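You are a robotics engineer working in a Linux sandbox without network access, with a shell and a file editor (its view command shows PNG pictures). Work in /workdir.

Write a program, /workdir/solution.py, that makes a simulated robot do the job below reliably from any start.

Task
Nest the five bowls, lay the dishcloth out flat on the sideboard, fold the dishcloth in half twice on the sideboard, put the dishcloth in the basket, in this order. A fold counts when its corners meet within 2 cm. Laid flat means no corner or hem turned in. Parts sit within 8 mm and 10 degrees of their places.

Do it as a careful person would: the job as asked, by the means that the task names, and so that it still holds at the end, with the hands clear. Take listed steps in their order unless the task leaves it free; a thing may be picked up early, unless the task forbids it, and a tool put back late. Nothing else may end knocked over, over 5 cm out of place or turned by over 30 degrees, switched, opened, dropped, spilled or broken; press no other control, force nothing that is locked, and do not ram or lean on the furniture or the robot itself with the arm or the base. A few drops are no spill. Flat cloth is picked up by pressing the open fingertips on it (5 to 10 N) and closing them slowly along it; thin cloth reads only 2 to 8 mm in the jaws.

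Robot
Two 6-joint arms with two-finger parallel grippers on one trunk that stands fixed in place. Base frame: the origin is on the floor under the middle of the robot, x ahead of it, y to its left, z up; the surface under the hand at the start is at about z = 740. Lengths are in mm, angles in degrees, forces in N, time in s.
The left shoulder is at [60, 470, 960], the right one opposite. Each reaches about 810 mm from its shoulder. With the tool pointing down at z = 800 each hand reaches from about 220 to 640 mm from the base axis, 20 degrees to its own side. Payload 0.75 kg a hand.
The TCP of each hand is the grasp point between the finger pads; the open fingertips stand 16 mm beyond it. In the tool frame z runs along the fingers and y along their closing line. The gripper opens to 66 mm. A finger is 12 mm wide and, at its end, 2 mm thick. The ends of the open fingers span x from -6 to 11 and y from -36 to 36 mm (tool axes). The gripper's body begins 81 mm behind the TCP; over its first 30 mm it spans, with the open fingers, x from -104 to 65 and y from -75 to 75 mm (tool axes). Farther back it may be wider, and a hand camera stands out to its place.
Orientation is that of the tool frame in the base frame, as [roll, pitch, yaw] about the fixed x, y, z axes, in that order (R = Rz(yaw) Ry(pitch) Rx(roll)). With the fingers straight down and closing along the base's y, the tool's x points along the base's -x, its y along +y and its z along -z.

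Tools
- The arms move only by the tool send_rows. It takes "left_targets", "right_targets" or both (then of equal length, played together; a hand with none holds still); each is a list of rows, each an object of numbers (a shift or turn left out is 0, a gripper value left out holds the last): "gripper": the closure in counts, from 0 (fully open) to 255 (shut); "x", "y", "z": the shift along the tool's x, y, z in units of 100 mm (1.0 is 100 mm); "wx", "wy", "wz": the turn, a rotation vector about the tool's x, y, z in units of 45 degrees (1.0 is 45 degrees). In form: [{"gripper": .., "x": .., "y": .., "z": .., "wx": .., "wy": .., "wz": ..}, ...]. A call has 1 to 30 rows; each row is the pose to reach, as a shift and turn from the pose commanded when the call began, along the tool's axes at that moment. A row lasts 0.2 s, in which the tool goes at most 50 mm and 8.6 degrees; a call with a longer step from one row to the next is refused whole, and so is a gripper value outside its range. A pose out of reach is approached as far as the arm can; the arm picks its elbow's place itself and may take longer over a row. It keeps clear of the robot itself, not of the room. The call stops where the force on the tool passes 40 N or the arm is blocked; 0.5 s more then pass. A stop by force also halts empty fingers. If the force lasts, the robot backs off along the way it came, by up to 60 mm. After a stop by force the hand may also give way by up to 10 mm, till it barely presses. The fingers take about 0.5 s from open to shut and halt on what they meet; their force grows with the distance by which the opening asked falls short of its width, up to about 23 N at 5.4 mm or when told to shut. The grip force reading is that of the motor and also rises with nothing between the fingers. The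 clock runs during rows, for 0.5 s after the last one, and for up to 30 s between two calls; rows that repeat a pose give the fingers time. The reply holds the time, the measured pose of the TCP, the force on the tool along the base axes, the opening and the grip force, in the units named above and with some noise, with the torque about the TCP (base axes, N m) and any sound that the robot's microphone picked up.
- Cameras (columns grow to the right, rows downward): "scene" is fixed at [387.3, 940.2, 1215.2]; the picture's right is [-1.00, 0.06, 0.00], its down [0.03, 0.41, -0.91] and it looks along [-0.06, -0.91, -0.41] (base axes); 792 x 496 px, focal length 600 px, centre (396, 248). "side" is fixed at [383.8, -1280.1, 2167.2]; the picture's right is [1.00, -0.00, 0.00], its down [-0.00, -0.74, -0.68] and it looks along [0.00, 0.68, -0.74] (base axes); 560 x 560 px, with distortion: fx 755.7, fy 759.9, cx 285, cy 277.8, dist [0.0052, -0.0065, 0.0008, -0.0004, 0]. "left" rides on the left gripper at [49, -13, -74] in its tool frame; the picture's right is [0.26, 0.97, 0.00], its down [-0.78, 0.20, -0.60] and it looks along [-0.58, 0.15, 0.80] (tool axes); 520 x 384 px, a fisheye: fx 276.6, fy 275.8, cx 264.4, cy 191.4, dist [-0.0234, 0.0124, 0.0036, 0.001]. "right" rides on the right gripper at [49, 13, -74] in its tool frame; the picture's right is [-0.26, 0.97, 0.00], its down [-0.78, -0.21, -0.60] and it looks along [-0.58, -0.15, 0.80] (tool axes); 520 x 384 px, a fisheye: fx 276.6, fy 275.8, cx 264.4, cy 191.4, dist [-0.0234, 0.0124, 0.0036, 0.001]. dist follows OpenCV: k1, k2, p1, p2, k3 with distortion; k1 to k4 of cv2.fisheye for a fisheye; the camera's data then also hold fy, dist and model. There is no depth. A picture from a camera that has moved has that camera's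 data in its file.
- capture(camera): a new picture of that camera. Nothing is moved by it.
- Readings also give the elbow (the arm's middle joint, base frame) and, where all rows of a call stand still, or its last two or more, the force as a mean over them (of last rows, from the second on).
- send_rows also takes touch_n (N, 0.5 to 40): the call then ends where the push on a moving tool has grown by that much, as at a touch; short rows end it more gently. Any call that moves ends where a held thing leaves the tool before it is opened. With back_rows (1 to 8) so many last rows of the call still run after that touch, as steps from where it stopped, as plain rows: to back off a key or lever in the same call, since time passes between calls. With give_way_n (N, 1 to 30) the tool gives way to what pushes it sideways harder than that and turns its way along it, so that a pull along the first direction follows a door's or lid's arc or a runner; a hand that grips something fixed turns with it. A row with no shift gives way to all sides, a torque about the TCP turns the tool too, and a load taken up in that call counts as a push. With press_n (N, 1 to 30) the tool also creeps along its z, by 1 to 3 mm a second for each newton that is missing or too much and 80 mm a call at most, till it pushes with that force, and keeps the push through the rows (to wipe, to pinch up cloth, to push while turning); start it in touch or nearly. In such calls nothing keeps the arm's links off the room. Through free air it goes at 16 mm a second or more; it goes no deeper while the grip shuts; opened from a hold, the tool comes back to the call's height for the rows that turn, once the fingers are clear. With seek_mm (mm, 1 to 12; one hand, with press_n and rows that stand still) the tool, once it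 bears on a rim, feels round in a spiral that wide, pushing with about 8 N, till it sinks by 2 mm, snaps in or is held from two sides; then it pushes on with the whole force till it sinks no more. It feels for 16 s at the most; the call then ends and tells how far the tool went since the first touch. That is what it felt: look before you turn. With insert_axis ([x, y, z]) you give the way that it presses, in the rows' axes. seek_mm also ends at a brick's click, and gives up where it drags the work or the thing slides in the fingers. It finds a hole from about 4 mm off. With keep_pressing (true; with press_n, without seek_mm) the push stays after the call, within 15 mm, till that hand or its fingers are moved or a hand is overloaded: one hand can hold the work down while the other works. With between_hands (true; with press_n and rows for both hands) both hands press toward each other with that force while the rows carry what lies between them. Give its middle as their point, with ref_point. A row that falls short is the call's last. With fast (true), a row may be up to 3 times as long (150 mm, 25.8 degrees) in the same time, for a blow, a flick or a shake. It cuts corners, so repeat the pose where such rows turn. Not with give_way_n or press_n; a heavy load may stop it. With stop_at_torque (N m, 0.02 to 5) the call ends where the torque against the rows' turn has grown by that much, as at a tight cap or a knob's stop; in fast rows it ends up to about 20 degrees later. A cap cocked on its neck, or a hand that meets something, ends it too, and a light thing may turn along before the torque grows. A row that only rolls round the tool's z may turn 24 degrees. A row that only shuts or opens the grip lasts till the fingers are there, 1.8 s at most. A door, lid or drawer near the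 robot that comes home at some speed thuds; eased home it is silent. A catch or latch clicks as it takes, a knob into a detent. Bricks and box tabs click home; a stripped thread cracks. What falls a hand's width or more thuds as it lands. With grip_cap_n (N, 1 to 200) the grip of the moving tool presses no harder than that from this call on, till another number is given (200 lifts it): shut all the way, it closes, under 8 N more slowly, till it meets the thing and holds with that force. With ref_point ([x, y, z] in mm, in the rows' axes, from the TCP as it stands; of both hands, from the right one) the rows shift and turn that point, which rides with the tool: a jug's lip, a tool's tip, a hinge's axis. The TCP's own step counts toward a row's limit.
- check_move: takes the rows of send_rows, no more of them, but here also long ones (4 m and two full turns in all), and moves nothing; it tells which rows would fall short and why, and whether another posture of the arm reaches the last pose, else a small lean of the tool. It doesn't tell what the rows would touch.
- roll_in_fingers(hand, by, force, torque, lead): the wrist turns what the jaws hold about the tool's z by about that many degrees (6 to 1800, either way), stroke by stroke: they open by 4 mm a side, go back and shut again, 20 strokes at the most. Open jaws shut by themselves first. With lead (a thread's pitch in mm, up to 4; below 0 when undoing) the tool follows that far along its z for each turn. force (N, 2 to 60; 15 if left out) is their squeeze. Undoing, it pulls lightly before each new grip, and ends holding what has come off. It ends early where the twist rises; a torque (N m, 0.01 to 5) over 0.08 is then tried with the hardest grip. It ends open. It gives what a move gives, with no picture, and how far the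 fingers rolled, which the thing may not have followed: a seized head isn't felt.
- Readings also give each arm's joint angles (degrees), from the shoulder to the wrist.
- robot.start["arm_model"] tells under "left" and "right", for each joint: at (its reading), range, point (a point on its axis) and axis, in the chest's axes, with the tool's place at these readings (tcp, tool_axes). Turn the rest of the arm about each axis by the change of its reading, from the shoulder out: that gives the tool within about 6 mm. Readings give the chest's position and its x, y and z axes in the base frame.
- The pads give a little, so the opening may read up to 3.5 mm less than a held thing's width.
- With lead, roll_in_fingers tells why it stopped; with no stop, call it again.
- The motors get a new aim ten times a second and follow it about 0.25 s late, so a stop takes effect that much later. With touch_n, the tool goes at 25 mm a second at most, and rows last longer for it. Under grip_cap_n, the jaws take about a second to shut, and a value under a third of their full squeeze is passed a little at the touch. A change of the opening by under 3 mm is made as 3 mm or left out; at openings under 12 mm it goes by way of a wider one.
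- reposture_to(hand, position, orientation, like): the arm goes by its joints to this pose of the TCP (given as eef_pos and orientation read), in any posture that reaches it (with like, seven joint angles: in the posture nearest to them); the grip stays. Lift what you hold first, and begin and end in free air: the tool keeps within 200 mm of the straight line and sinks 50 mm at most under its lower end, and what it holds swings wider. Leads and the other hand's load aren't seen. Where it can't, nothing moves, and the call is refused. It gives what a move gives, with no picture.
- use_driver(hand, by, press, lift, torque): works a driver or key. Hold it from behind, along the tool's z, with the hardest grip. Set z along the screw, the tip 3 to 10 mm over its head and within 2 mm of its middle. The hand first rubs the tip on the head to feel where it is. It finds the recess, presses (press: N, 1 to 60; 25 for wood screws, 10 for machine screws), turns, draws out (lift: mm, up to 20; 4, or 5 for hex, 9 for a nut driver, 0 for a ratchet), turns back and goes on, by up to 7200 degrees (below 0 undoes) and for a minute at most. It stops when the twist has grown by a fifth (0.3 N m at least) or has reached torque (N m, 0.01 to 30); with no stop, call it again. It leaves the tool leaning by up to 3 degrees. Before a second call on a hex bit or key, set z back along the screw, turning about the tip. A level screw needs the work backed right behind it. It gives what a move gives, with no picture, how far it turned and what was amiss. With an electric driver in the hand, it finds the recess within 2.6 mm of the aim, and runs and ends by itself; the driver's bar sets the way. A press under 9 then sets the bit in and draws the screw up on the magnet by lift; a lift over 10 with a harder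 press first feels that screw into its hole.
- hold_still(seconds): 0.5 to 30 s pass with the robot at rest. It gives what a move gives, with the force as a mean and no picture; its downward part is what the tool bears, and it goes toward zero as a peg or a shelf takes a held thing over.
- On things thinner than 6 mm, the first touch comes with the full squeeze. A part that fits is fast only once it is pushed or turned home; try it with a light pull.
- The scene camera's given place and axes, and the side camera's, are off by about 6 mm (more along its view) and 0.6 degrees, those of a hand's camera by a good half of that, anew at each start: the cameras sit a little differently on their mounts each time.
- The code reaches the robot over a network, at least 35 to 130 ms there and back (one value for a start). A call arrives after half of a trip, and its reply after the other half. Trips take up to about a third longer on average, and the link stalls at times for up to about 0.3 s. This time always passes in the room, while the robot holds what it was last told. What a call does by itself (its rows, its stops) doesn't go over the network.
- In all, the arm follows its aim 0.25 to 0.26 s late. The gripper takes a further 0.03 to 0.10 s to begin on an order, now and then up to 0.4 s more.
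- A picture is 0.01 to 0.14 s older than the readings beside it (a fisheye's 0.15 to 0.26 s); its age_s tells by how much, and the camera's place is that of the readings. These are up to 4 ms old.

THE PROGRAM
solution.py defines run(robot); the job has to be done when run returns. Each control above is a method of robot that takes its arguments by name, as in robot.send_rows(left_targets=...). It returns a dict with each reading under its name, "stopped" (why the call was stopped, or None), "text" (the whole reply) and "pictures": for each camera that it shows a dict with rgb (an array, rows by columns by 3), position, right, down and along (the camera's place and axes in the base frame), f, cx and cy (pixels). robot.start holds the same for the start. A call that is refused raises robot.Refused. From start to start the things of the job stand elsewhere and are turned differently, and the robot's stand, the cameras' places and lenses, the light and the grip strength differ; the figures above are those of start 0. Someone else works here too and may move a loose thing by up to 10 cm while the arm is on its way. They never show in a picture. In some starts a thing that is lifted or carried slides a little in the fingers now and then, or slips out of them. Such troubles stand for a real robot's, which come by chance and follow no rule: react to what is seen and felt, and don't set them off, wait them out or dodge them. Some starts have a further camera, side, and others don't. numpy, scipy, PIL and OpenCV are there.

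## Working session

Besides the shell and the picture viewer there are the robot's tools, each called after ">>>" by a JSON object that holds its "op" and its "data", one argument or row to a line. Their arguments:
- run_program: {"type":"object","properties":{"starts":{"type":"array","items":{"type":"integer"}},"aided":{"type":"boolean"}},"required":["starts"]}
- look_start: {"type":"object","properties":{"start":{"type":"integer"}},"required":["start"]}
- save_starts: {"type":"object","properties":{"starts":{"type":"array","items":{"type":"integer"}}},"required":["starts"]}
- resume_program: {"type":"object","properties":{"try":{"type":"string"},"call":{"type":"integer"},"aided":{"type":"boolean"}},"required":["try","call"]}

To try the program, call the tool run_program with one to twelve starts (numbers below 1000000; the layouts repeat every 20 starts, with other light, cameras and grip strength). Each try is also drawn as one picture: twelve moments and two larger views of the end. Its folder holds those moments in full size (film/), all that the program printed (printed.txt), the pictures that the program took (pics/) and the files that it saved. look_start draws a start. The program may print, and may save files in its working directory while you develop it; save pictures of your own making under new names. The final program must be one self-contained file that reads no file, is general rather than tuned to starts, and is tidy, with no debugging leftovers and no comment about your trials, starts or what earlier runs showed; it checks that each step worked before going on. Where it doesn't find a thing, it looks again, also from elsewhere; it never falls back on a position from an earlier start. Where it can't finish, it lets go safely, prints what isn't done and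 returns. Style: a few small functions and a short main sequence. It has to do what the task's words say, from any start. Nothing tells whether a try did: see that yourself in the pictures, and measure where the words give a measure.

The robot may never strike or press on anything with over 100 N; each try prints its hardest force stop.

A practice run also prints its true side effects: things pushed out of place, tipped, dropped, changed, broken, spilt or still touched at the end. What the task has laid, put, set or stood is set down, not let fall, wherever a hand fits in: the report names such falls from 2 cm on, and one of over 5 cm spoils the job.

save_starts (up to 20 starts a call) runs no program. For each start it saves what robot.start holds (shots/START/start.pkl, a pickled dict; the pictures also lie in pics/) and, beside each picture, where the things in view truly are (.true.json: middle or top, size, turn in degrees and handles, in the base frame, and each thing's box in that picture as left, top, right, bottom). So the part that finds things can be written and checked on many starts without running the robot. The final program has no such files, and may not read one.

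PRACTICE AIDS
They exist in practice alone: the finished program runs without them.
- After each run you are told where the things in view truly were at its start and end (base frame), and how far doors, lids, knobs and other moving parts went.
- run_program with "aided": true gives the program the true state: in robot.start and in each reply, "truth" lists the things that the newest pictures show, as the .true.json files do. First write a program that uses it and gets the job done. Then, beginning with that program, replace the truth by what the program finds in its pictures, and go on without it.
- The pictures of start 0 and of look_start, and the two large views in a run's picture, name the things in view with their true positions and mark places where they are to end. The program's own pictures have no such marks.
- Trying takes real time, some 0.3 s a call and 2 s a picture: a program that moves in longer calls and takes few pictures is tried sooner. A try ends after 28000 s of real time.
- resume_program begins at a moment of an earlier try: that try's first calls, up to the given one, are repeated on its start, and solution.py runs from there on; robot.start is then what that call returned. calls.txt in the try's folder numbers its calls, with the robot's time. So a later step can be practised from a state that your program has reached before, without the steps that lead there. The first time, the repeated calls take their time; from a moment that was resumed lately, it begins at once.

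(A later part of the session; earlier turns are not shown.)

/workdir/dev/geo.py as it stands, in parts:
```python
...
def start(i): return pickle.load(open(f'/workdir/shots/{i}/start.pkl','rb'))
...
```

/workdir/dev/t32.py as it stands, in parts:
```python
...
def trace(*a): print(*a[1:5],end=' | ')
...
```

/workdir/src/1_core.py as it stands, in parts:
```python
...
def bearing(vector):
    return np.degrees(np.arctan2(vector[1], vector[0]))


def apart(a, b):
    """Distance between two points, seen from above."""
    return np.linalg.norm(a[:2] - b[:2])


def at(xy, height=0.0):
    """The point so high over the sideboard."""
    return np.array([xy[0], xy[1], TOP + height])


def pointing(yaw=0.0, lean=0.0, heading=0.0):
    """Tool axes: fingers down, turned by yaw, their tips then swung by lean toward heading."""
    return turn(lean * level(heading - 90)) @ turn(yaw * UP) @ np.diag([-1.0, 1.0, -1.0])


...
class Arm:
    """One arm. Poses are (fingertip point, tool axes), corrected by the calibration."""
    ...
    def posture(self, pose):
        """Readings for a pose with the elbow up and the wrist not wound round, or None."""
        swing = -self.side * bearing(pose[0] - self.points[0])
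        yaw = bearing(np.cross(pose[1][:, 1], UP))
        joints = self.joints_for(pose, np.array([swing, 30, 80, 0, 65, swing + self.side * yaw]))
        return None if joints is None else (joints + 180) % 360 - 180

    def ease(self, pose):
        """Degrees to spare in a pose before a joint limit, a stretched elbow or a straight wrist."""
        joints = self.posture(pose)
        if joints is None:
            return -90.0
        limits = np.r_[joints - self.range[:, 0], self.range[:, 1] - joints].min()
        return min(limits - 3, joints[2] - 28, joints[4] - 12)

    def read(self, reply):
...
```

View /workdir/v/a.jpg

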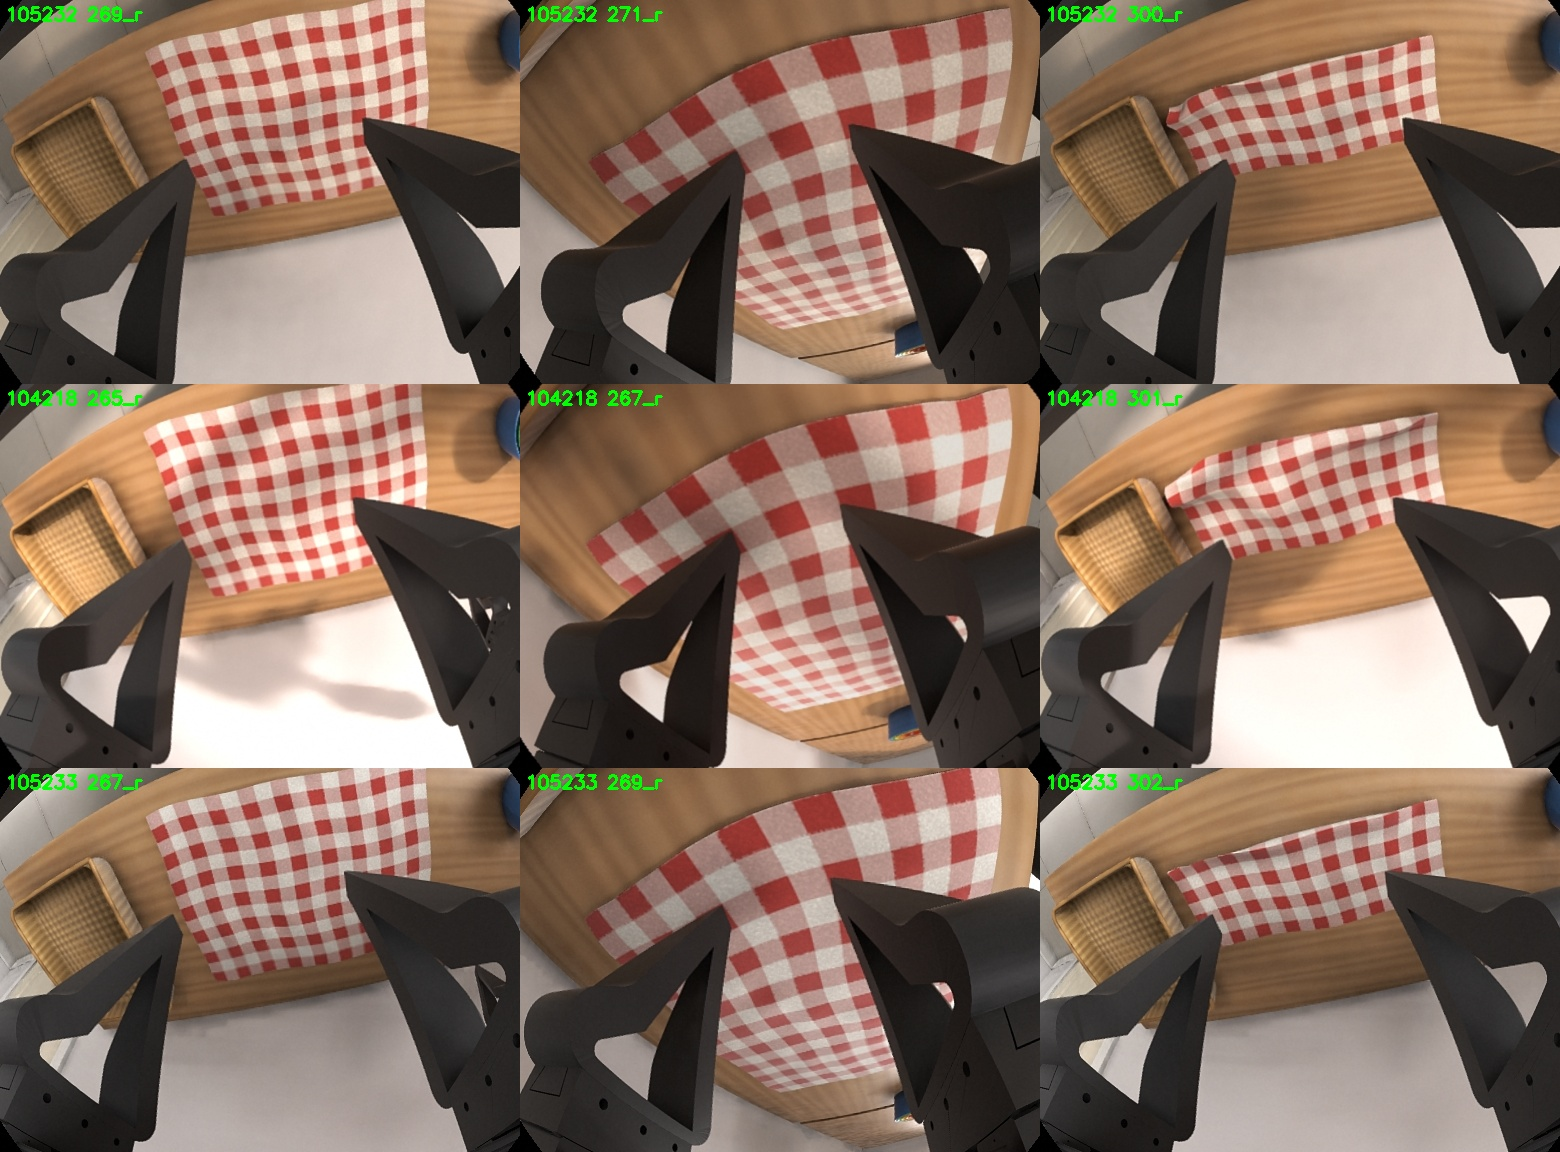

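View /workdir/v/b.jpg

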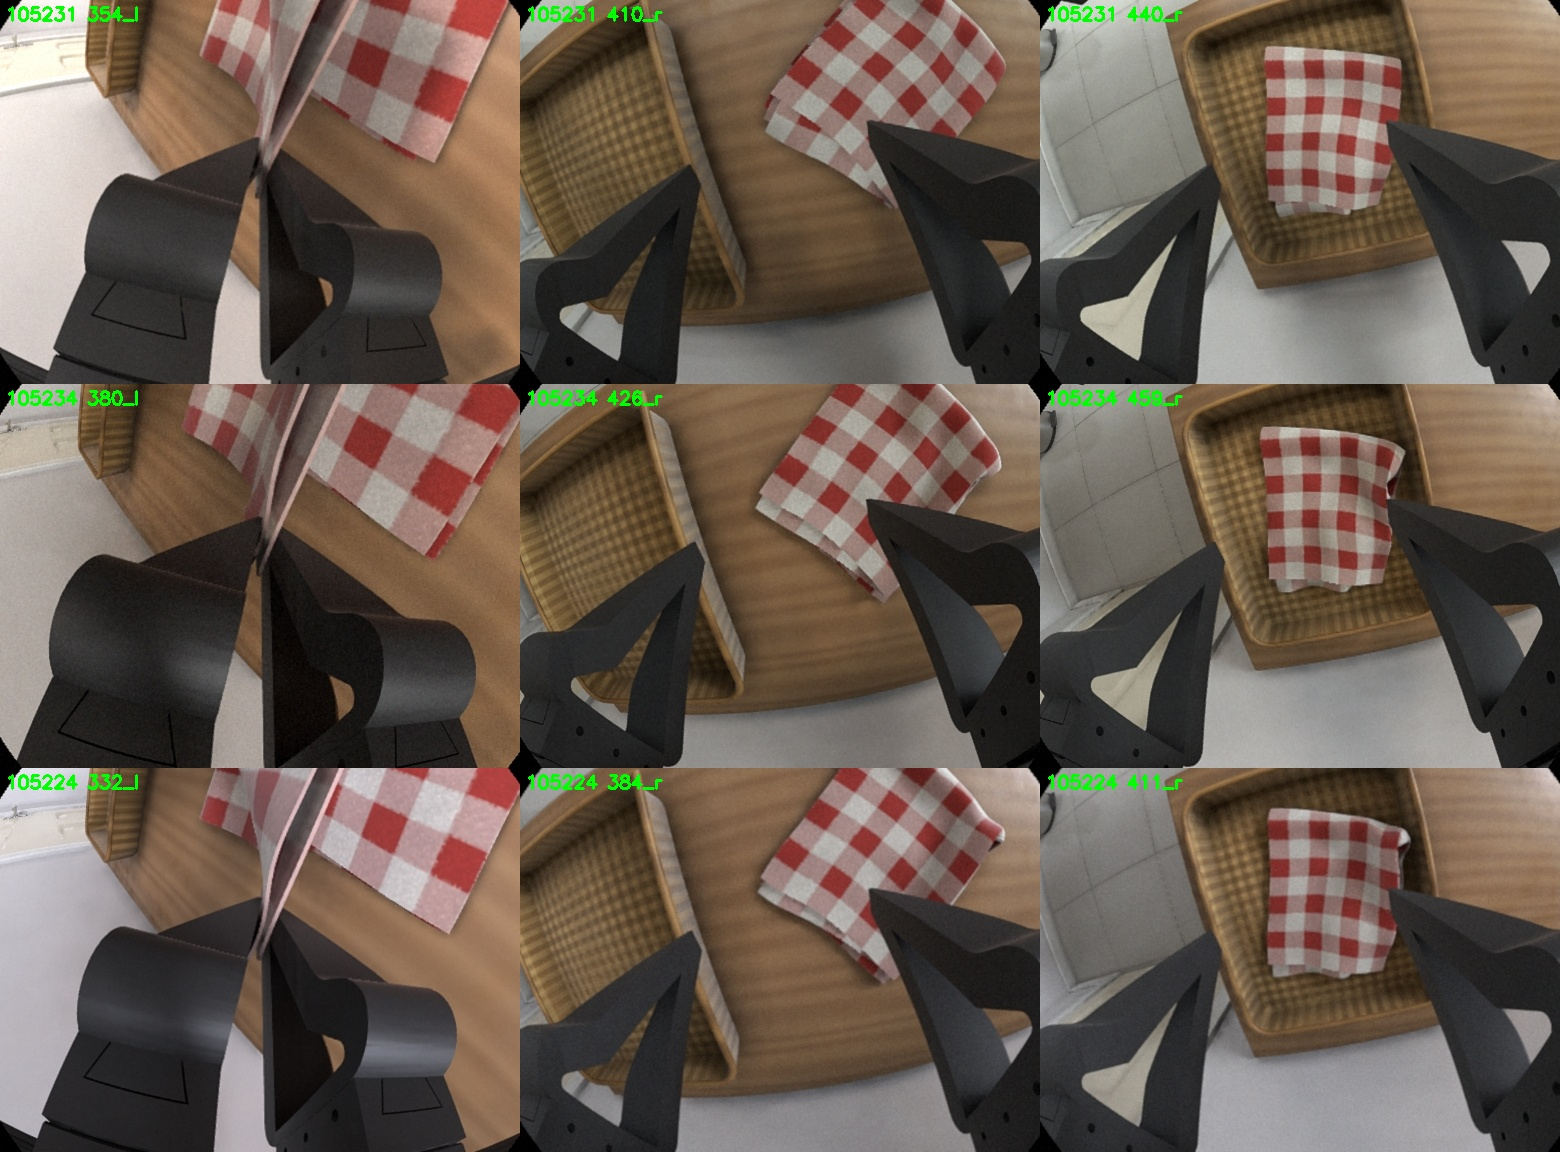

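```bash
cd /workdir && cat > dev/shear.py <<'E'
import re,glob,sys,numpy as np
def T(line):
    s=re.search(r'SPREAD \S+ at \[.*?\] (\[\[.*\]\])',line)
    if s: return np.array(eval(s[1]),float)
    g=re.search(r'GAPS (\[.*?\]) (\[.*?\]) NL (\[.*?\]) NR (\[.*?\])',line)
    if g:
        a,b,nl,nr=(np.array(eval(x),float) for x in g.groups()); return np.array([nl,nr,nr+b,nl+a])
for r in sorted(sum([glob.glob('runs/%s_start*'%b) for b in sys.argv[1:]],[])):
    t=open(r+'/trace.txt').read(); out=[]
    for k,ang in (('fold1',90),('raised',90),('in',90),('spread',90),('turn',-90),('low',90),('rfree',90),('pinned',90),('out',90),('dabbed',90),('slid',-48),('beak',-48),('down',0),('free',0),('stroked',0),('dab1',0)):
        ms=re.findall(r'#\d+ (?:checkpoint )?'+k+r' (.*)',t); c=T(ms[-1]) if ms else None
        if c is None: out.append('%s -'%k[:3]); continue
        u=np.array([np.cos(np.radians(ang)),np.sin(np.radians(ang)),0]); v=np.cross([0,0,1],u); d=c[0]-c[3]
        if k in('raised','in','turn'): out.append('%s %2.0f'%(k[:3],np.linalg.norm(d)))
        elif k in ('fold1','spread','rfree','pinned'): out.append('%s %2.0f'%(k[:3],d@u))
        else: out.append('%s %2.0f,%d'%(k[:3],d@u,round(d@v))+('/%d'%round((c[1]-c[2])@u) if k in('dabbed','slid','dab1') else ''))
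    print(r[-3:],*out)
E
python3 dev/shear.py 103 104
```

```text
200 fol  3 rai 11 in  8 spr  5 tur  8 low  5,5 rfr  6 pin  6 out  8,5 dab  8,4/-2 sli  8,5/-3 bea  6,-7 dow  8,-6 fre  4,-6 str - dab  8,-5/5
201 fol  2 rai 10 in  9 spr  8 tur  9 low  7,4 rfr  7 pin  8 out 13,3 dab 12,3/2 sli 12,6/1 bea 10,-7 dow  8,-7 fre 13,0 str - dab 18,5/0
202 fol  3 rai 10 in 13 spr  9 tur 12 low 10,4 rfr 11 pin 12 out  6,0 dab  5,0/7 sli  7,3/7 bea 13,-11 dow 14,-11 fre 13,-5 str - dab 20,2/3
203 fol  3 rai 10 in  8 spr  7 tur  7 low  7,2 rfr  8 pin  8 out  3,1 dab 12,4/5 sli 12,1/6 bea  5,-6 dow  7,-7 fre -16,-17 str - dab -15,-18/6
204 fol  1 rai  7 in  8 spr  5 tur  8 low  6,2 rfr  6 pin  6 out 11,2 dab 10,1/-2 sli 10,5/-2 bea  6,-3 dow  5,-3 fre 15,-1 str - dab 18,-1/2
205 fol  3 rai  9 in 11 spr 14 tur 83 low - rfr - pin - out - dab - sli - bea - dow - fre - str - dab -
206 fol  3 rai  8 in  8 spr  5 tur  7 low  5,5 rfr  6 pin  7 out  7,-2 dab  7,-2/3 sli  6,-3/2 bea  4,-5 dow  4,-5 fre  4,-9 str - dab  6,-10/4
207 fol  4 rai  9 in  9 spr  7 tur  7 low  7,4 rfr  6 pin  7 out  4,0 dab  5,-1/4 sli  5,0/3 bea  5,-8 dow  8,-8 fre  6,-11 str - dab  5,-13/4
208 fol  3 rai 11 in 11 spr  9 tur 10 low  9,2 rfr 10 pin 10 out  9,1 dab  9,1/8 sli  9,0/8 bea  6,-5 dow  8,-7 fre  9,-7 str - dab  7,-9/6
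209 fol  2 rai  9 in  9 spr  6 tur  8 low  5,4 rfr  6 pin  6 out  2,0 dab  1,-3/9 sli  3,0/9 bea 12,-14 dow 32,-13 fre 18,-14 str - dab 19,-12/14
210 fol  4 rai 12 in 13 spr  7 tur 11 low  8,8 rfr  8 pin  9 out  7,4 dab  7,6/-2 sli  7,6/-2 bea  5,-8 dow - fre - str - dab -
211 fol  1 rai  9 in  9 spr  6 tur  9 low  6,5 rfr  6 pin  6 out  6,1 dab  7,3/-2 sli  6,2/-2 bea  8,0 dow  7,0 fre  8,4 str - dab 20,10/-3
212 fol  2 rai  9 in  9 spr  7 tur  8 low  6,4 rfr  6 pin  6 out  6,4 dab  8,2/5 sli  7,5/6 bea  7,-6 dow  6,-8 fre  4,-9 str  4,-7 dab  4,-9/4
213 fol  4 rai  9 in 10 spr  6 tur  9 low  7,4 rfr  7 pin  8 out  5,9 dab -0,1/4 sli -1,-1/3 bea -0,-5 dow  1,-7 fre  6,-4 str 10,2 dab  9,0/8
214 fol  3 rai  8 in  7 spr  4 tur  5 low  5,2 rfr  5 pin  6 out  9,-2 dab  7,-2/2 sli  8,0/1 bea  5,-8 dow  6,-9 fre  6,-7 str 11,-1 dab 10,-3/1
215 fol  3 rai  9 in  9 spr  7 tur  8 low  5,4 rfr  6 pin  6 out  9,1 dab 10,0/1 sli 10,2/1 bea  5,-7 dow  6,-7 fre 11,-4 str 11,-6 dab 12,-5/2
216 fol  3 rai  8 in  8 spr  5 tur  7 low  6,3 rfr  6 pin  6 out  8,2 dab  7,1/2 sli  8,3/2 bea  5,-3 dow  5,-5 fre  5,2 str  6,0 dab  6,0/2
217 fol  3 rai 12 in  9 spr  6 tur  9 low  7,5 rfr  7 pin  7 out 12,5 dab 13,5/2 sli 13,8/1 bea  5,-3 dow  8,-4 fre 16,0 str 18,-1 dab 19,-2/7
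218 fol -8 rai 24 in 25 spr 17 tur 24 low 18,12 rfr 17 pin 18 out 20,3 dab 16,-1/-17 sli 25,8/-18 bea 11,-12 dow 10,-11 fre 10,-8 str 22,-4 dab 24,-2/-19
219 fol  2 rai 10 in  7 spr  4 tur  5 low - rfr - pin - out - dab - sli - bea - dow - fre - str - dab -
220 fol  2 rai  7 in  7 spr  4 tur  5 low  4,3 rfr  4 pin  5 out  4,-1 dab  6,-2/6 sli  9,4/6 bea  9,-8 dow 10,-12 fre  3,-11 str 10,-2 dab 11,-6/2
221 fol  1 rai 10 in 10 spr  6 tur 10 low  7,6 rfr  8 pin  8 out  7,2 dab  7,3/1 sli  7,3/1 bea  4,-1 dow  6,-7 fre 10,1 str 12,2 dab 11,3/7
222 fol  1 rai 10 in  9 spr  8 tur 10 low  7,7 rfr  6 pin  7 out  9,6 dab  9,5/4 sli  8,5/4 bea  3,-3 dow  4,-3 fre 11,2 str 12,2 dab 12,2/1
223 fol  3 rai  8 in  7 spr  4 tur  5 low  4,2 rfr  6 pin  5 out  7,2 dab  8,1/3 sli  8,2/2 bea -1,1 dow -2,0 fre  2,8 str  8,4 dab  9,4/2
```

```bash
cd /workdir && python3 - <<'E'
import cv2,glob,os,numpy as np
def pics(r,side): return sorted(glob.glob('runs/%s/pics/*_%s.png'%(r,side)))
ims=[]
for r in ['105_start%d'%k for k in (224,225,226,227,228,230,231,233,234,235)]+['104_start%d'%k for k in (217,212,213,216,223)]:
    im=cv2.imread(pics(r,'right')[-2])[40:220,220:400]
    ims.append(cv2.putText(cv2.resize(im,(306,306),interpolation=cv2.INTER_CUBIC),r[-3:],(5,20),0,0.7,(0,255,0),2))
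cv2.imwrite('v/a.jpg',np.vstack([np.hstack(ims[i:i+5]) for i in (0,5,10)]),[1,92])
ims=[]
for r in ['105_start%d'%k for k in (231,234,224,233)]:
    R=pics(r,'right'); L=pics(r,'left')
    ims.append(np.hstack([cv2.resize(cv2.imread(L[-2])[0:200,160:400],(360,300),interpolation=cv2.INTER_CUBIC),cv2.resize(cv2.imread(L[-3])[0:200,160:400],(360,300),interpolation=cv2.INTER_CUBIC),cv2.resize(cv2.imread(R[-6])[20:200,170:386],(360,300),interpolation=cv2.INTER_CUBIC),cv2.resize(cv2.imread(L[-1])[0:250,160:460],(360,300),interpolation=cv2.INTER_CUBIC)]))
cv2.imwrite('v/b.jpg',np.vstack(ims),[1,90])
E
```

```text
(no output)
```

View /workdir/v/a.jpg

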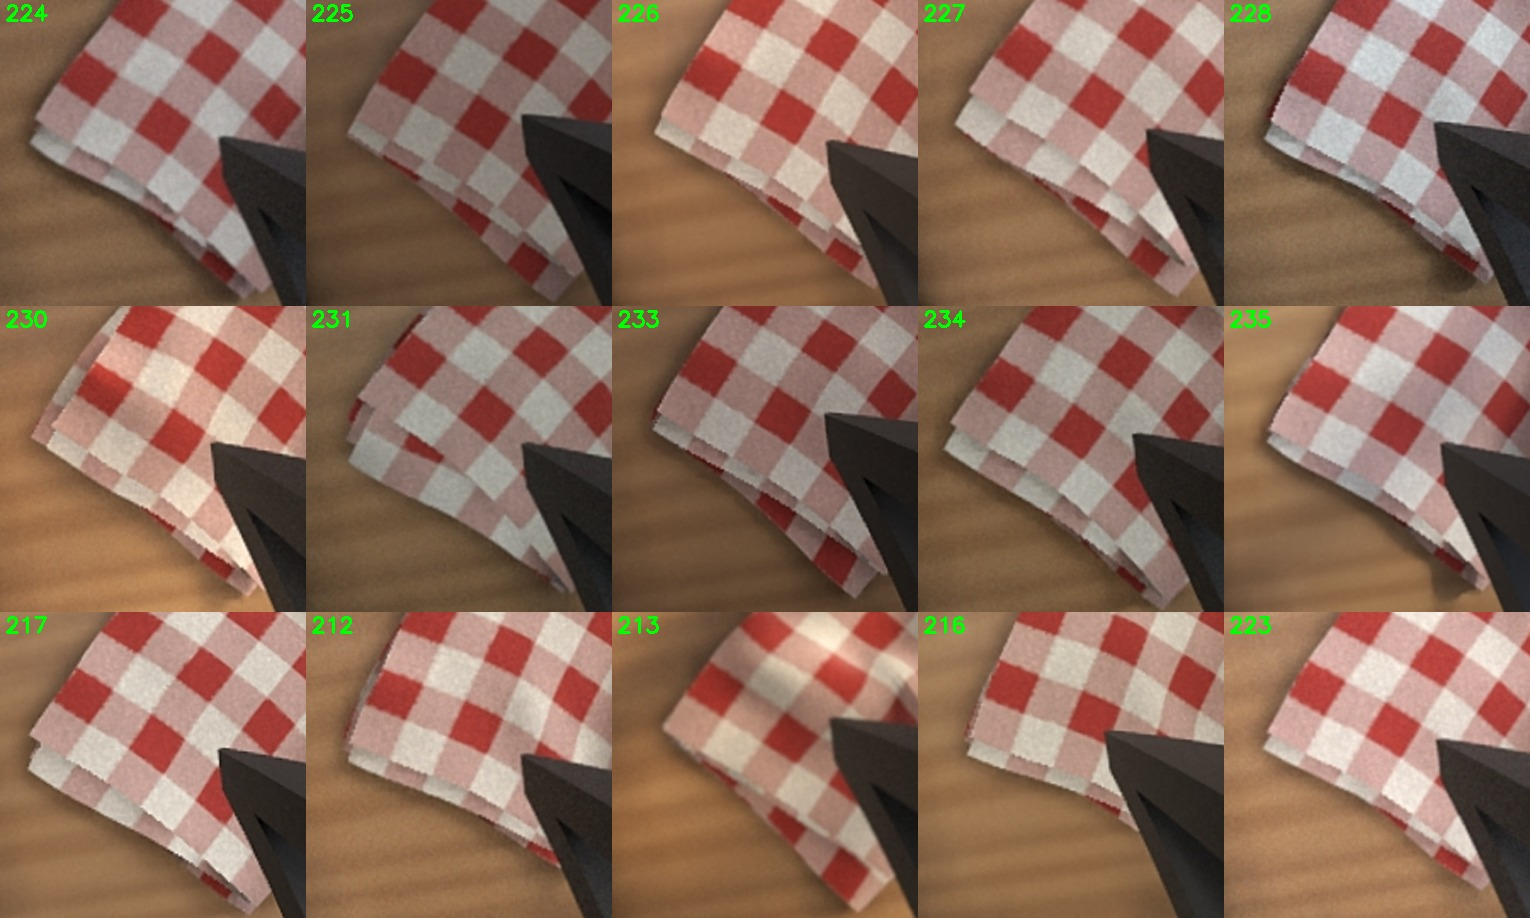

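View /workdir/v/b.jpg

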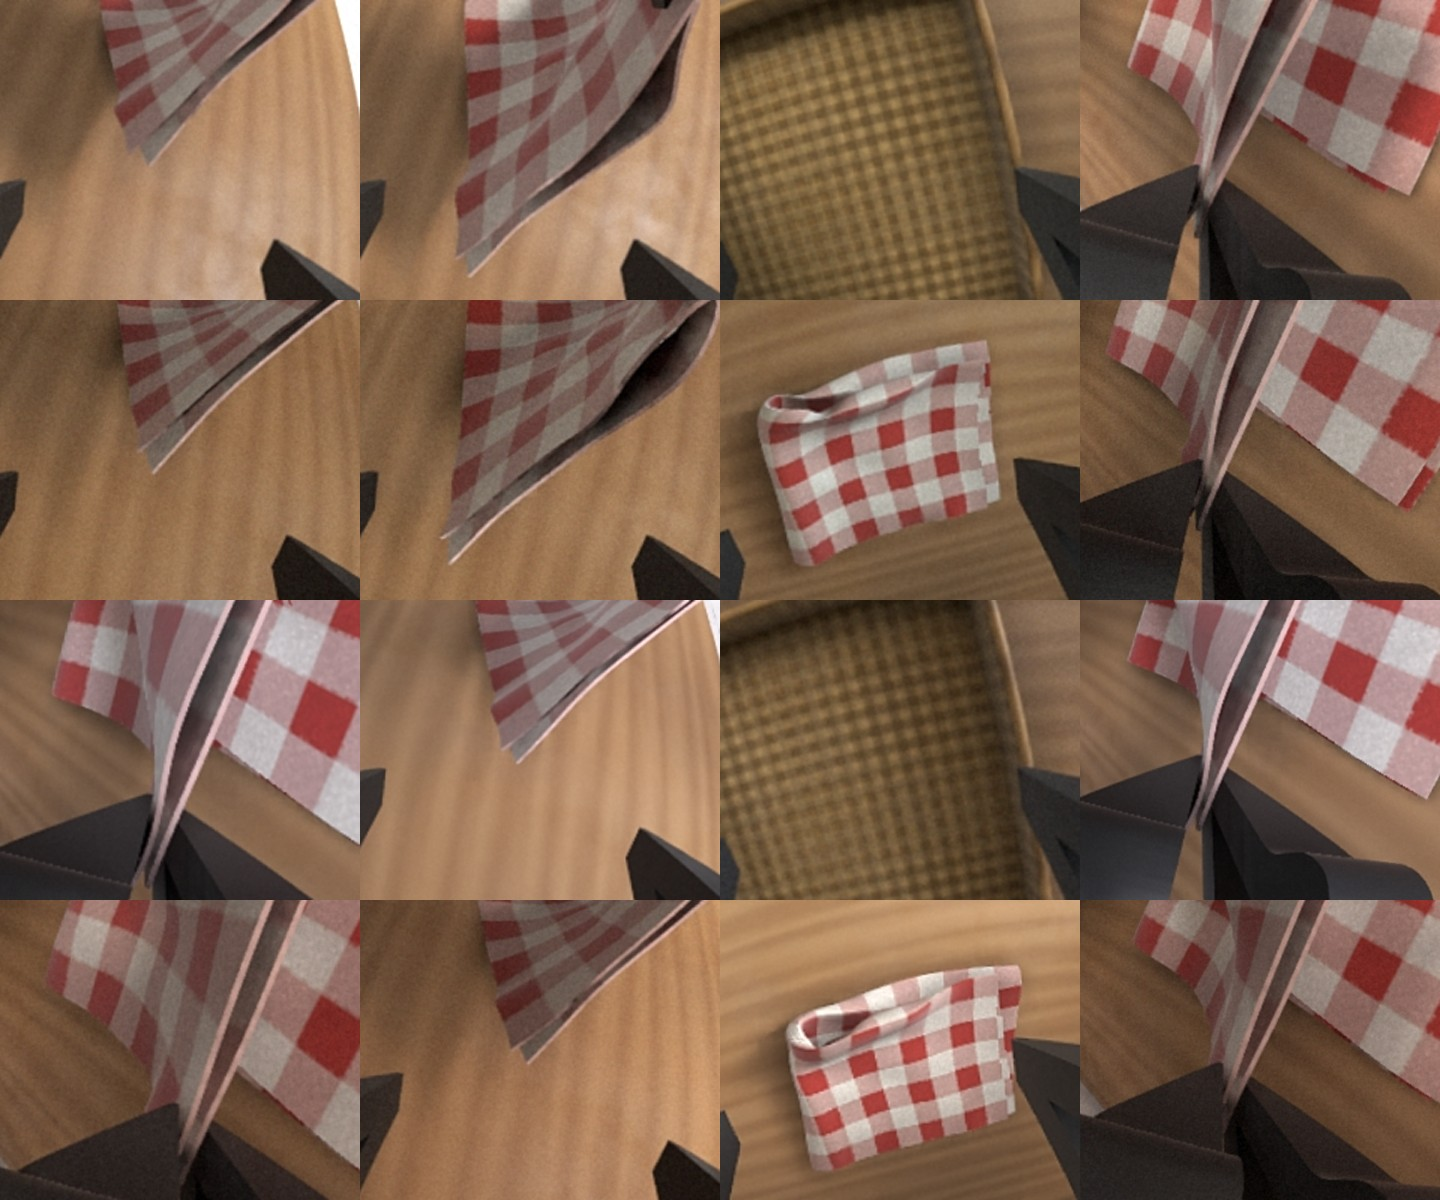

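```bash
cd /workdir && python3 - <<'E'
import cv2,glob,os,numpy as np
def pics(r,side): return sorted(glob.glob('runs/%s/pics/*_%s.png'%(r,side)))
rows=[]
for k in (231,234,224):
    r='105_start%d'%k; R=pics(r,'right'); L=pics(r,'left'); n=int(os.path.basename(L[-1])[:3])
    R=[f for f in R if int(os.path.basename(f)[:3])>n]; print(k,[os.path.basename(f)[:3] for f in R])
    a=cv2.resize(cv2.imread(R[0])[20:200,170:386],(480,400),interpolation=cv2.INTER_CUBIC)
    b=cv2.resize(cv2.imread(R[-3])[20:200,150:366],(480,400),interpolation=cv2.INTER_CUBIC)
    c=cv2.resize(cv2.imread(L[-1])[80:230,170:350],(480,400),interpolation=cv2.INTER_CUBIC)
    rows.append(np.hstack([np.clip(c*1.7,0,255).astype(np.uint8),a,b]))
cv2.imwrite('v/a.jpg',np.vstack(rows),[1,90])
E
```

```text
231 ['386', '388', '390', '400', '408', '410', '440']
234 ['413', '415', '417', '424', '426', '459']
224 ['363', '365', '367', '375', '381', '384', '411']
```

View /workdir/v/a.jpg

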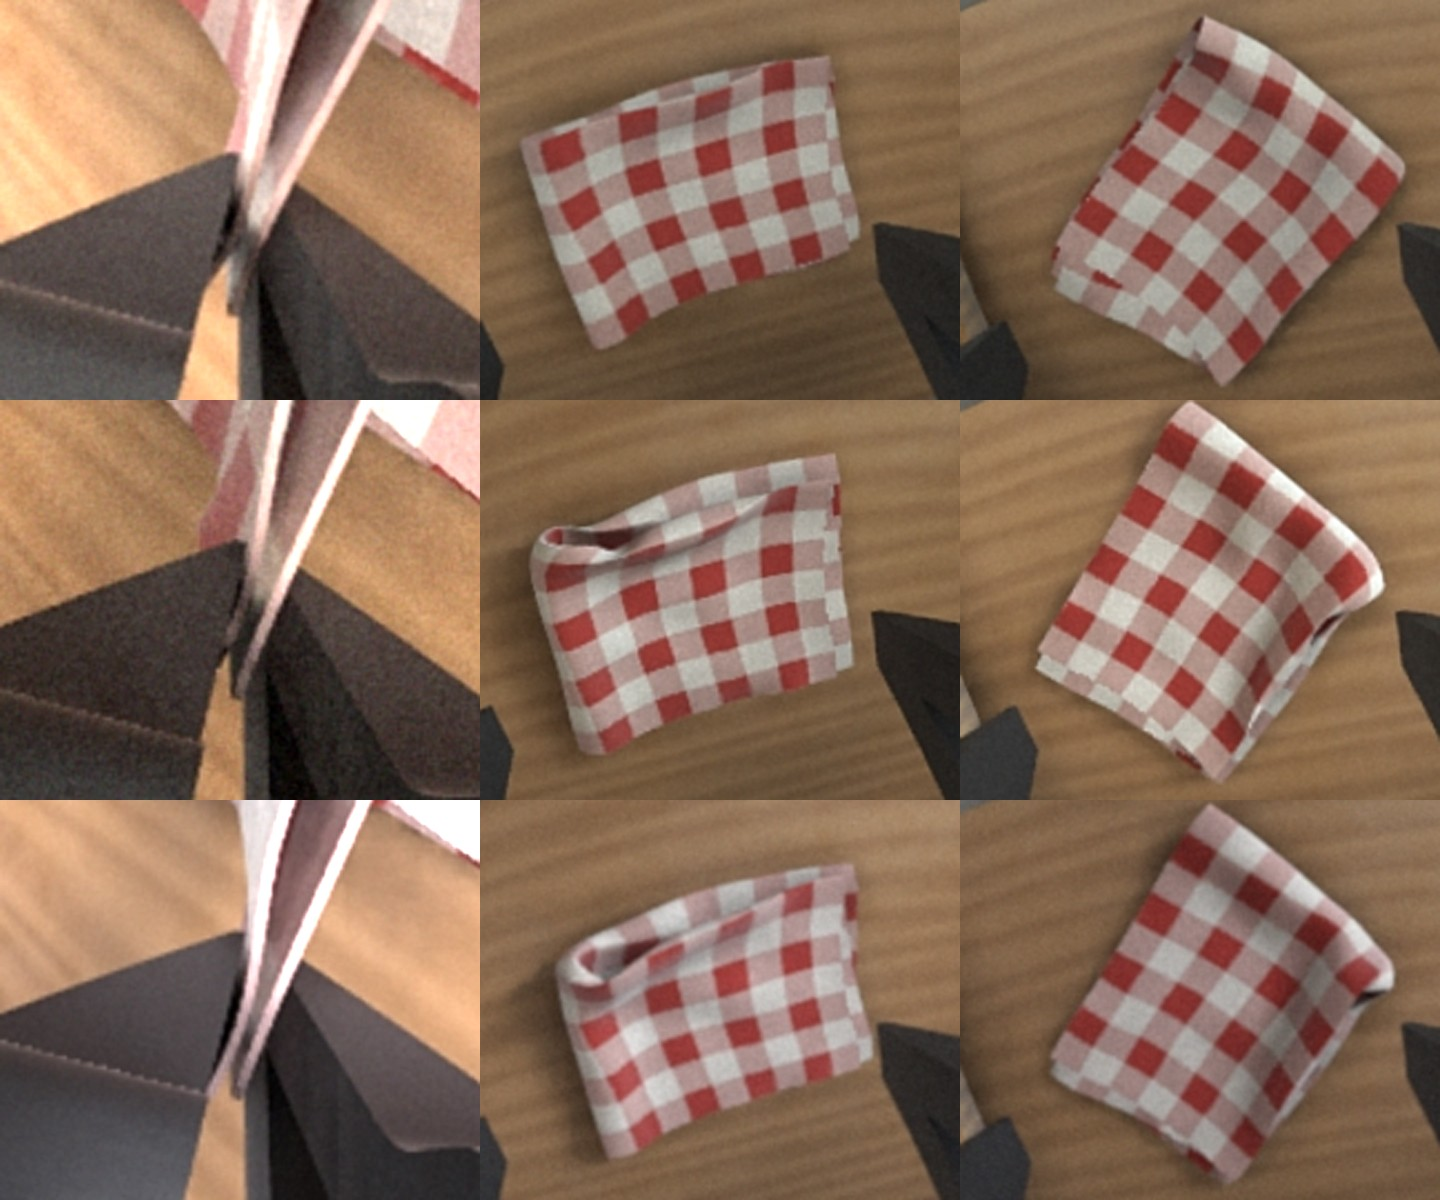

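```bash
cd /workdir && python3 - <<'E'
import cv2,glob,os,numpy as np
ims=[cv2.resize(cv2.imread('runs/105_start%d/pics/%d_right.png'%a)[10:210,140:380],(480,400),interpolation=cv2.INTER_CUBIC) for a in ((231,390),(231,400),(224,375))]
cv2.imwrite('v/a.jpg',np.hstack(ims),[1,90])
E
for r in runs/10[34]_start*; do echo -n "${r: -3}: "; sed -n '/checkpoint fold2/,/ over /p' $r/trace.txt | grep "OUTLINE\|!!\|MISHAP" | sed 's/.*OUTLINE//; s/ [0-9]* |.*//' | tail -n +2 | tr -d '.' | tr '\n' ';' | cut -c1-200; echo; done; python3 - <<'E'
import pickle,numpy as np
exec(open('/workdir/src/1_core.py').read())
d=pickle.load(open('/workdir/runs/104_start212/fold2.pkl','rb'))
for i in (1,0):
  a=Arm.__new__(Arm); a.__dict__.update(d['arms'][i])
  for p in ((435,42),(410,10),(410,-10),(410,-25),(410,-40),(400,-40),(410,-60),(410,-83)):
    aw=bearing(at(p)-a.points[0]); print(a.name,p,round(apart(at(p),a.points[0])),[round(a.ease((at(p,8),pointing(aw+y)))) for y in (70,0,-70,-140)],a.posture((at(p,8),pointing(aw))).round() if a.posture((at(p,8),pointing(aw))) is not None else None)
  print(a.range)
E
```

```text
200:  [435  42] [189 154] 90;499 #331 !! send_rows right hand out of reach, approached as far as the arm can: row 3 (row 3: joint 2 at its end (1 is at the shoulder); short by 60 mm and 00 degrees);499 #33

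201:  [399  10] [160 183] 2; [413 -90] [150 183] 54;

202:  [394  17] [153 182] 4; [403 -73] [148 181] 80; [412 -89] [149 181] 41;

203:  [380  12] [145 197] 12; [413 -88] [149 194] 42;

204:  [406  16] [162 178] 0; [412 -70] [147 182] 55;

205: 
206:  [403  12] [159 182] 3; [420 -93] [153 180] 42;

207:  [401  11] [158 178] 3; [420 -83] [152 177] 42;

208:  [397   5] [159 187] 1; [412 -91] [151 187] 42;

209:  [413   8] [161 188] 2; [404 -72] [150 189] 65; [409 -82] [151 187] 41;

210:  [392  17] [153 181] 4; [412 -82] [143 188] 46;

211:  [393  17] [152 181] 6; [411 -87] [142 185] 46;

212:  [406  13] [185 157] 89; [412 -80] [147 189] 52;

213:  [447  18] [189 149] 86; [402 -90] [147 181] 38;

214:  [409  26] [199 143] 89; [403 -74] [148 199] 41;

215:  [410  16] [199 146] 90; [405 -88] [146 193] 39;

216:  [416  23] [187 156] 88; [422 -92] [142 192] 55;

217:  [420  17] [186 159] 89; [398 -70] [149 187] 71; [409 -84] [148 187] 43;

218:  [426  24] [186 158] 90; [457 -95] [146 196] 72; [410 -79] [146 197] 41;

219: 
220:  [424  24] [190 152] 83; [407 -76] [151 188] 44;

221:  [410  13] [187 156] 87; [414 -98] [144 192] 44;

222:  [410   9] [189 155] 86; [414 -93] [145 193] 46;

223:  [406  24] [184 157] 89; [414 -80] [144 189] 45;

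right (435, 42) 634 [-90, -90, -90, -90] None
right (410, 10) 594 [-1, -2, -1, 1] [55. 69. 30. -4. 81.  4.]
right (410, -10) 578 [5, 4, 5, 6] [54. 63. 43. -4. 74.  4.]
right (410, -25) 566 [8, 8, 8, 10] [53. 59. 51. -4. 71.  4.]
right (410, -40) 554 [11, 11, 11, 12] [52. 56. 57. -4. 68.  4.]
right (400, -40) 548 [13, 12, 13, 14] [53. 55. 60. -4. 66.  4.]
right (410, -60) 539 [15, 14, 15, 16] [51. 53. 64. -4. 64.  4.]
right (410, -83) 522 [18, 18, 18, 19] [49. 49. 71. -4. 61.  4.]
[[-175.  175.]
 [-104.   70.]
 [   2.  178.]
 [-175.  175.]
 [-105.  126.]
 [-175.  175.]]
left (435, 42) 569 [8, 7, 8, 9] [50. 60. 49. -3. 70. -3.]
left (410, 10) 578 [5, 4, 5, 6] [54. 63. 44. -3. 73. -3.]
left (410, -10) 594 [-1, -2, -1, 1] [55. 69. 30. -3. 80. -3.]
left (410, -25) 606 [-90, -90, -90, -7] None
left (410, -40) 619 [-90, -90, -90, -90] None
left (400, -40) 613 [-90, -90, -90, -90] None
left (410, -60) 635 [-90, -90, -90, -90] None
left (410, -83) 655 [-90, -90, -90, -90] None
[[-175.  175.]
 [-104.   70.]
 [   2.  178.]
 [-175.  175.]
 [-105.  126.]
 [-175.  175.]]
```

View /workdir/v/a.jpg

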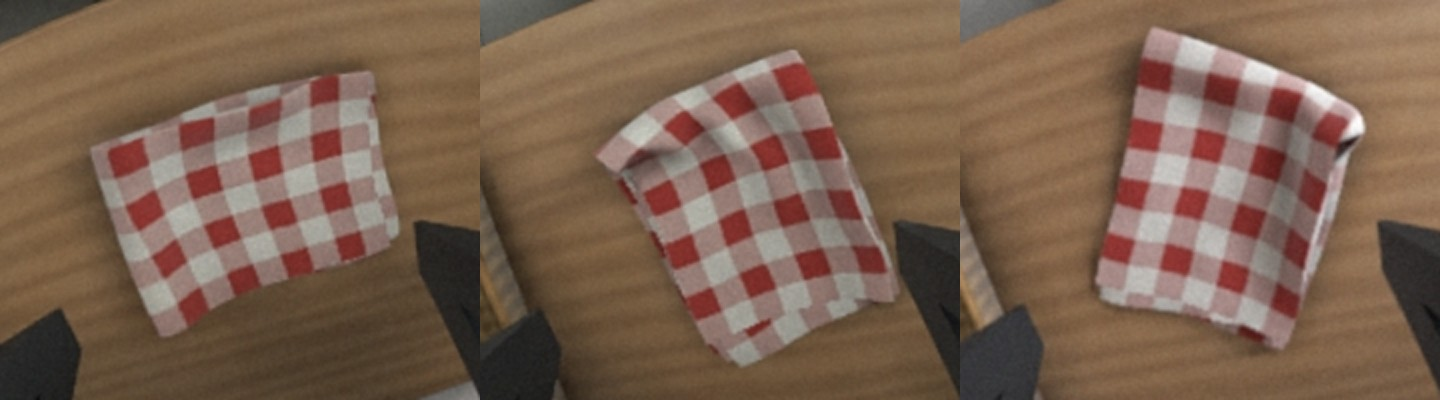

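```bash
cd /workdir && python3 - <<'E'
import pickle,numpy as np,glob,re
exec(open('/workdir/src/1_core.py').read())
for r in sorted(glob.glob('runs/10[34]_start*')):
    t=open(r+'/trace.txt').read()
    m=re.search(r'#(\d+) slid',t)
    if not m: continue
    n=int(m[1]); o=re.search(r'OUTLINE \[.*?\] \[(.*?)\] (\d+)',t[m.start():])
    d=pickle.load(open(r+'/fold2.pkl','rb')); a=Arm.__new__(Arm); a.__dict__.update(d['arms'][1])
    L,_=pickle.load(open(r+'/log.pkl','rb')); out=[]
    for i in range(n-4,n-1):
        if L[i][0]!='send_rows': continue
        a.read(L[i][2]); p,ax=a.pose; out.append('z%5.1f roll%5.1f ld%5.1f'%(p[2]-740,np.degrees(np.arcsin(ax[2,1])),a.load))
    print(r[-3:],'left',int(o[2])-40,*out,sep=' | ')
E
```

```text
200 | left | 1 | z  6.9 roll -0.2 ld  9.6 | z  6.2 roll -0.2 ld  5.3 | z  6.1 roll -0.0 ld  4.7
201 | left | 14 | z  6.0 roll  0.1 ld  3.7 | z  4.9 roll -0.4 ld  1.3 | z  5.1 roll -0.4 ld  0.3
202 | left | 40 | z  6.8 roll  0.1 ld  1.6 | z  5.0 roll -0.1 ld  1.7 | z  5.1 roll -0.2 ld  2.1
203 | left | 2 | z  4.8 roll -0.0 ld  8.0 | z  4.0 roll -0.1 ld  4.4 | z  4.0 roll  0.1 ld  3.6
204 | left | 15 | z  6.4 roll  0.0 ld  7.6 | z  5.9 roll -0.1 ld  4.0 | z  5.7 roll -0.2 ld  5.1
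206 | left | 2 | z  4.3 roll -0.1 ld  5.6 | z  3.6 roll -0.3 ld  3.9 | z  3.8 roll -0.1 ld  3.5
207 | left | 2 | z  5.7 roll -0.0 ld  7.8 | z  4.8 roll -0.1 ld  4.8 | z  5.3 roll -0.2 ld  3.6
208 | left | 2 | z  5.9 roll  0.2 ld  5.7 | z  5.5 roll -0.3 ld  4.1 | z  5.6 roll -0.3 ld  1.0
209 | left | 25 | z  5.8 roll -0.3 ld  5.6 | z  5.3 roll  0.1 ld  1.2 | z  5.4 roll  0.1 ld  0.5
210 | left | 6 | z  5.3 roll -0.3 ld  8.0 | z  4.9 roll -0.6 ld  5.0 | z  5.1 roll -0.2 ld  3.0
211 | left | 6 | z  5.7 roll  0.1 ld  5.0 | z  4.9 roll -0.3 ld  1.6 | z  4.9 roll -0.2 ld  3.1
212 | left | 12 | z  7.0 roll  0.1 ld  6.1 | z  5.1 roll -0.1 ld  5.6 | z  5.1 roll -0.1 ld  4.0
213 | left | -2 | z  8.2 roll -0.2 ld  5.0 | z  5.4 roll -0.3 ld  5.0 | z  5.4 roll -0.3 ld  4.8
214 | left | 1 | z  7.5 roll -0.3 ld  6.6 | z  6.1 roll  0.1 ld  3.4 | z  6.2 roll  0.2 ld  2.6
215 | left | -1 | z  6.8 roll -0.0 ld  5.4 | z  4.9 roll -0.2 ld  4.4 | z  5.3 roll -0.2 ld  3.3
216 | left | 15 | z  5.1 roll -0.2 ld  4.5 | z  3.2 roll -0.1 ld  3.3 | z  3.2 roll -0.1 ld  1.8
217 | left | 31 | z  6.5 roll  0.1 ld  6.7 | z  4.8 roll -0.2 ld  5.6 | z  5.0 roll -0.1 ld  2.9
218 | left | 32 | z  9.5 roll -0.2 ld  2.1 | z  5.4 roll -0.1 ld  1.6 | z  5.6 roll  0.1 ld  0.7
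220 | left | 4 | z  9.8 roll -0.0 ld  7.0 | z  6.6 roll -0.6 ld  5.9 | z  6.6 roll -0.5 ld  4.9
221 | left | 4 | z  6.0 roll -0.3 ld  6.3 | z  4.4 roll  0.0 ld  6.5 | z  4.6 roll -0.2 ld  1.3
222 | left | 6 | z  6.3 roll  0.2 ld  8.2 | z  4.9 roll -0.1 ld  4.3 | z  5.0 roll -0.1 ld  2.6
223 | left | 5 | z  5.6 roll -0.3 ld  6.0 | z  3.9 roll -0.6 ld  2.9 | z  3.9 roll -0.6 ld  0.7
```

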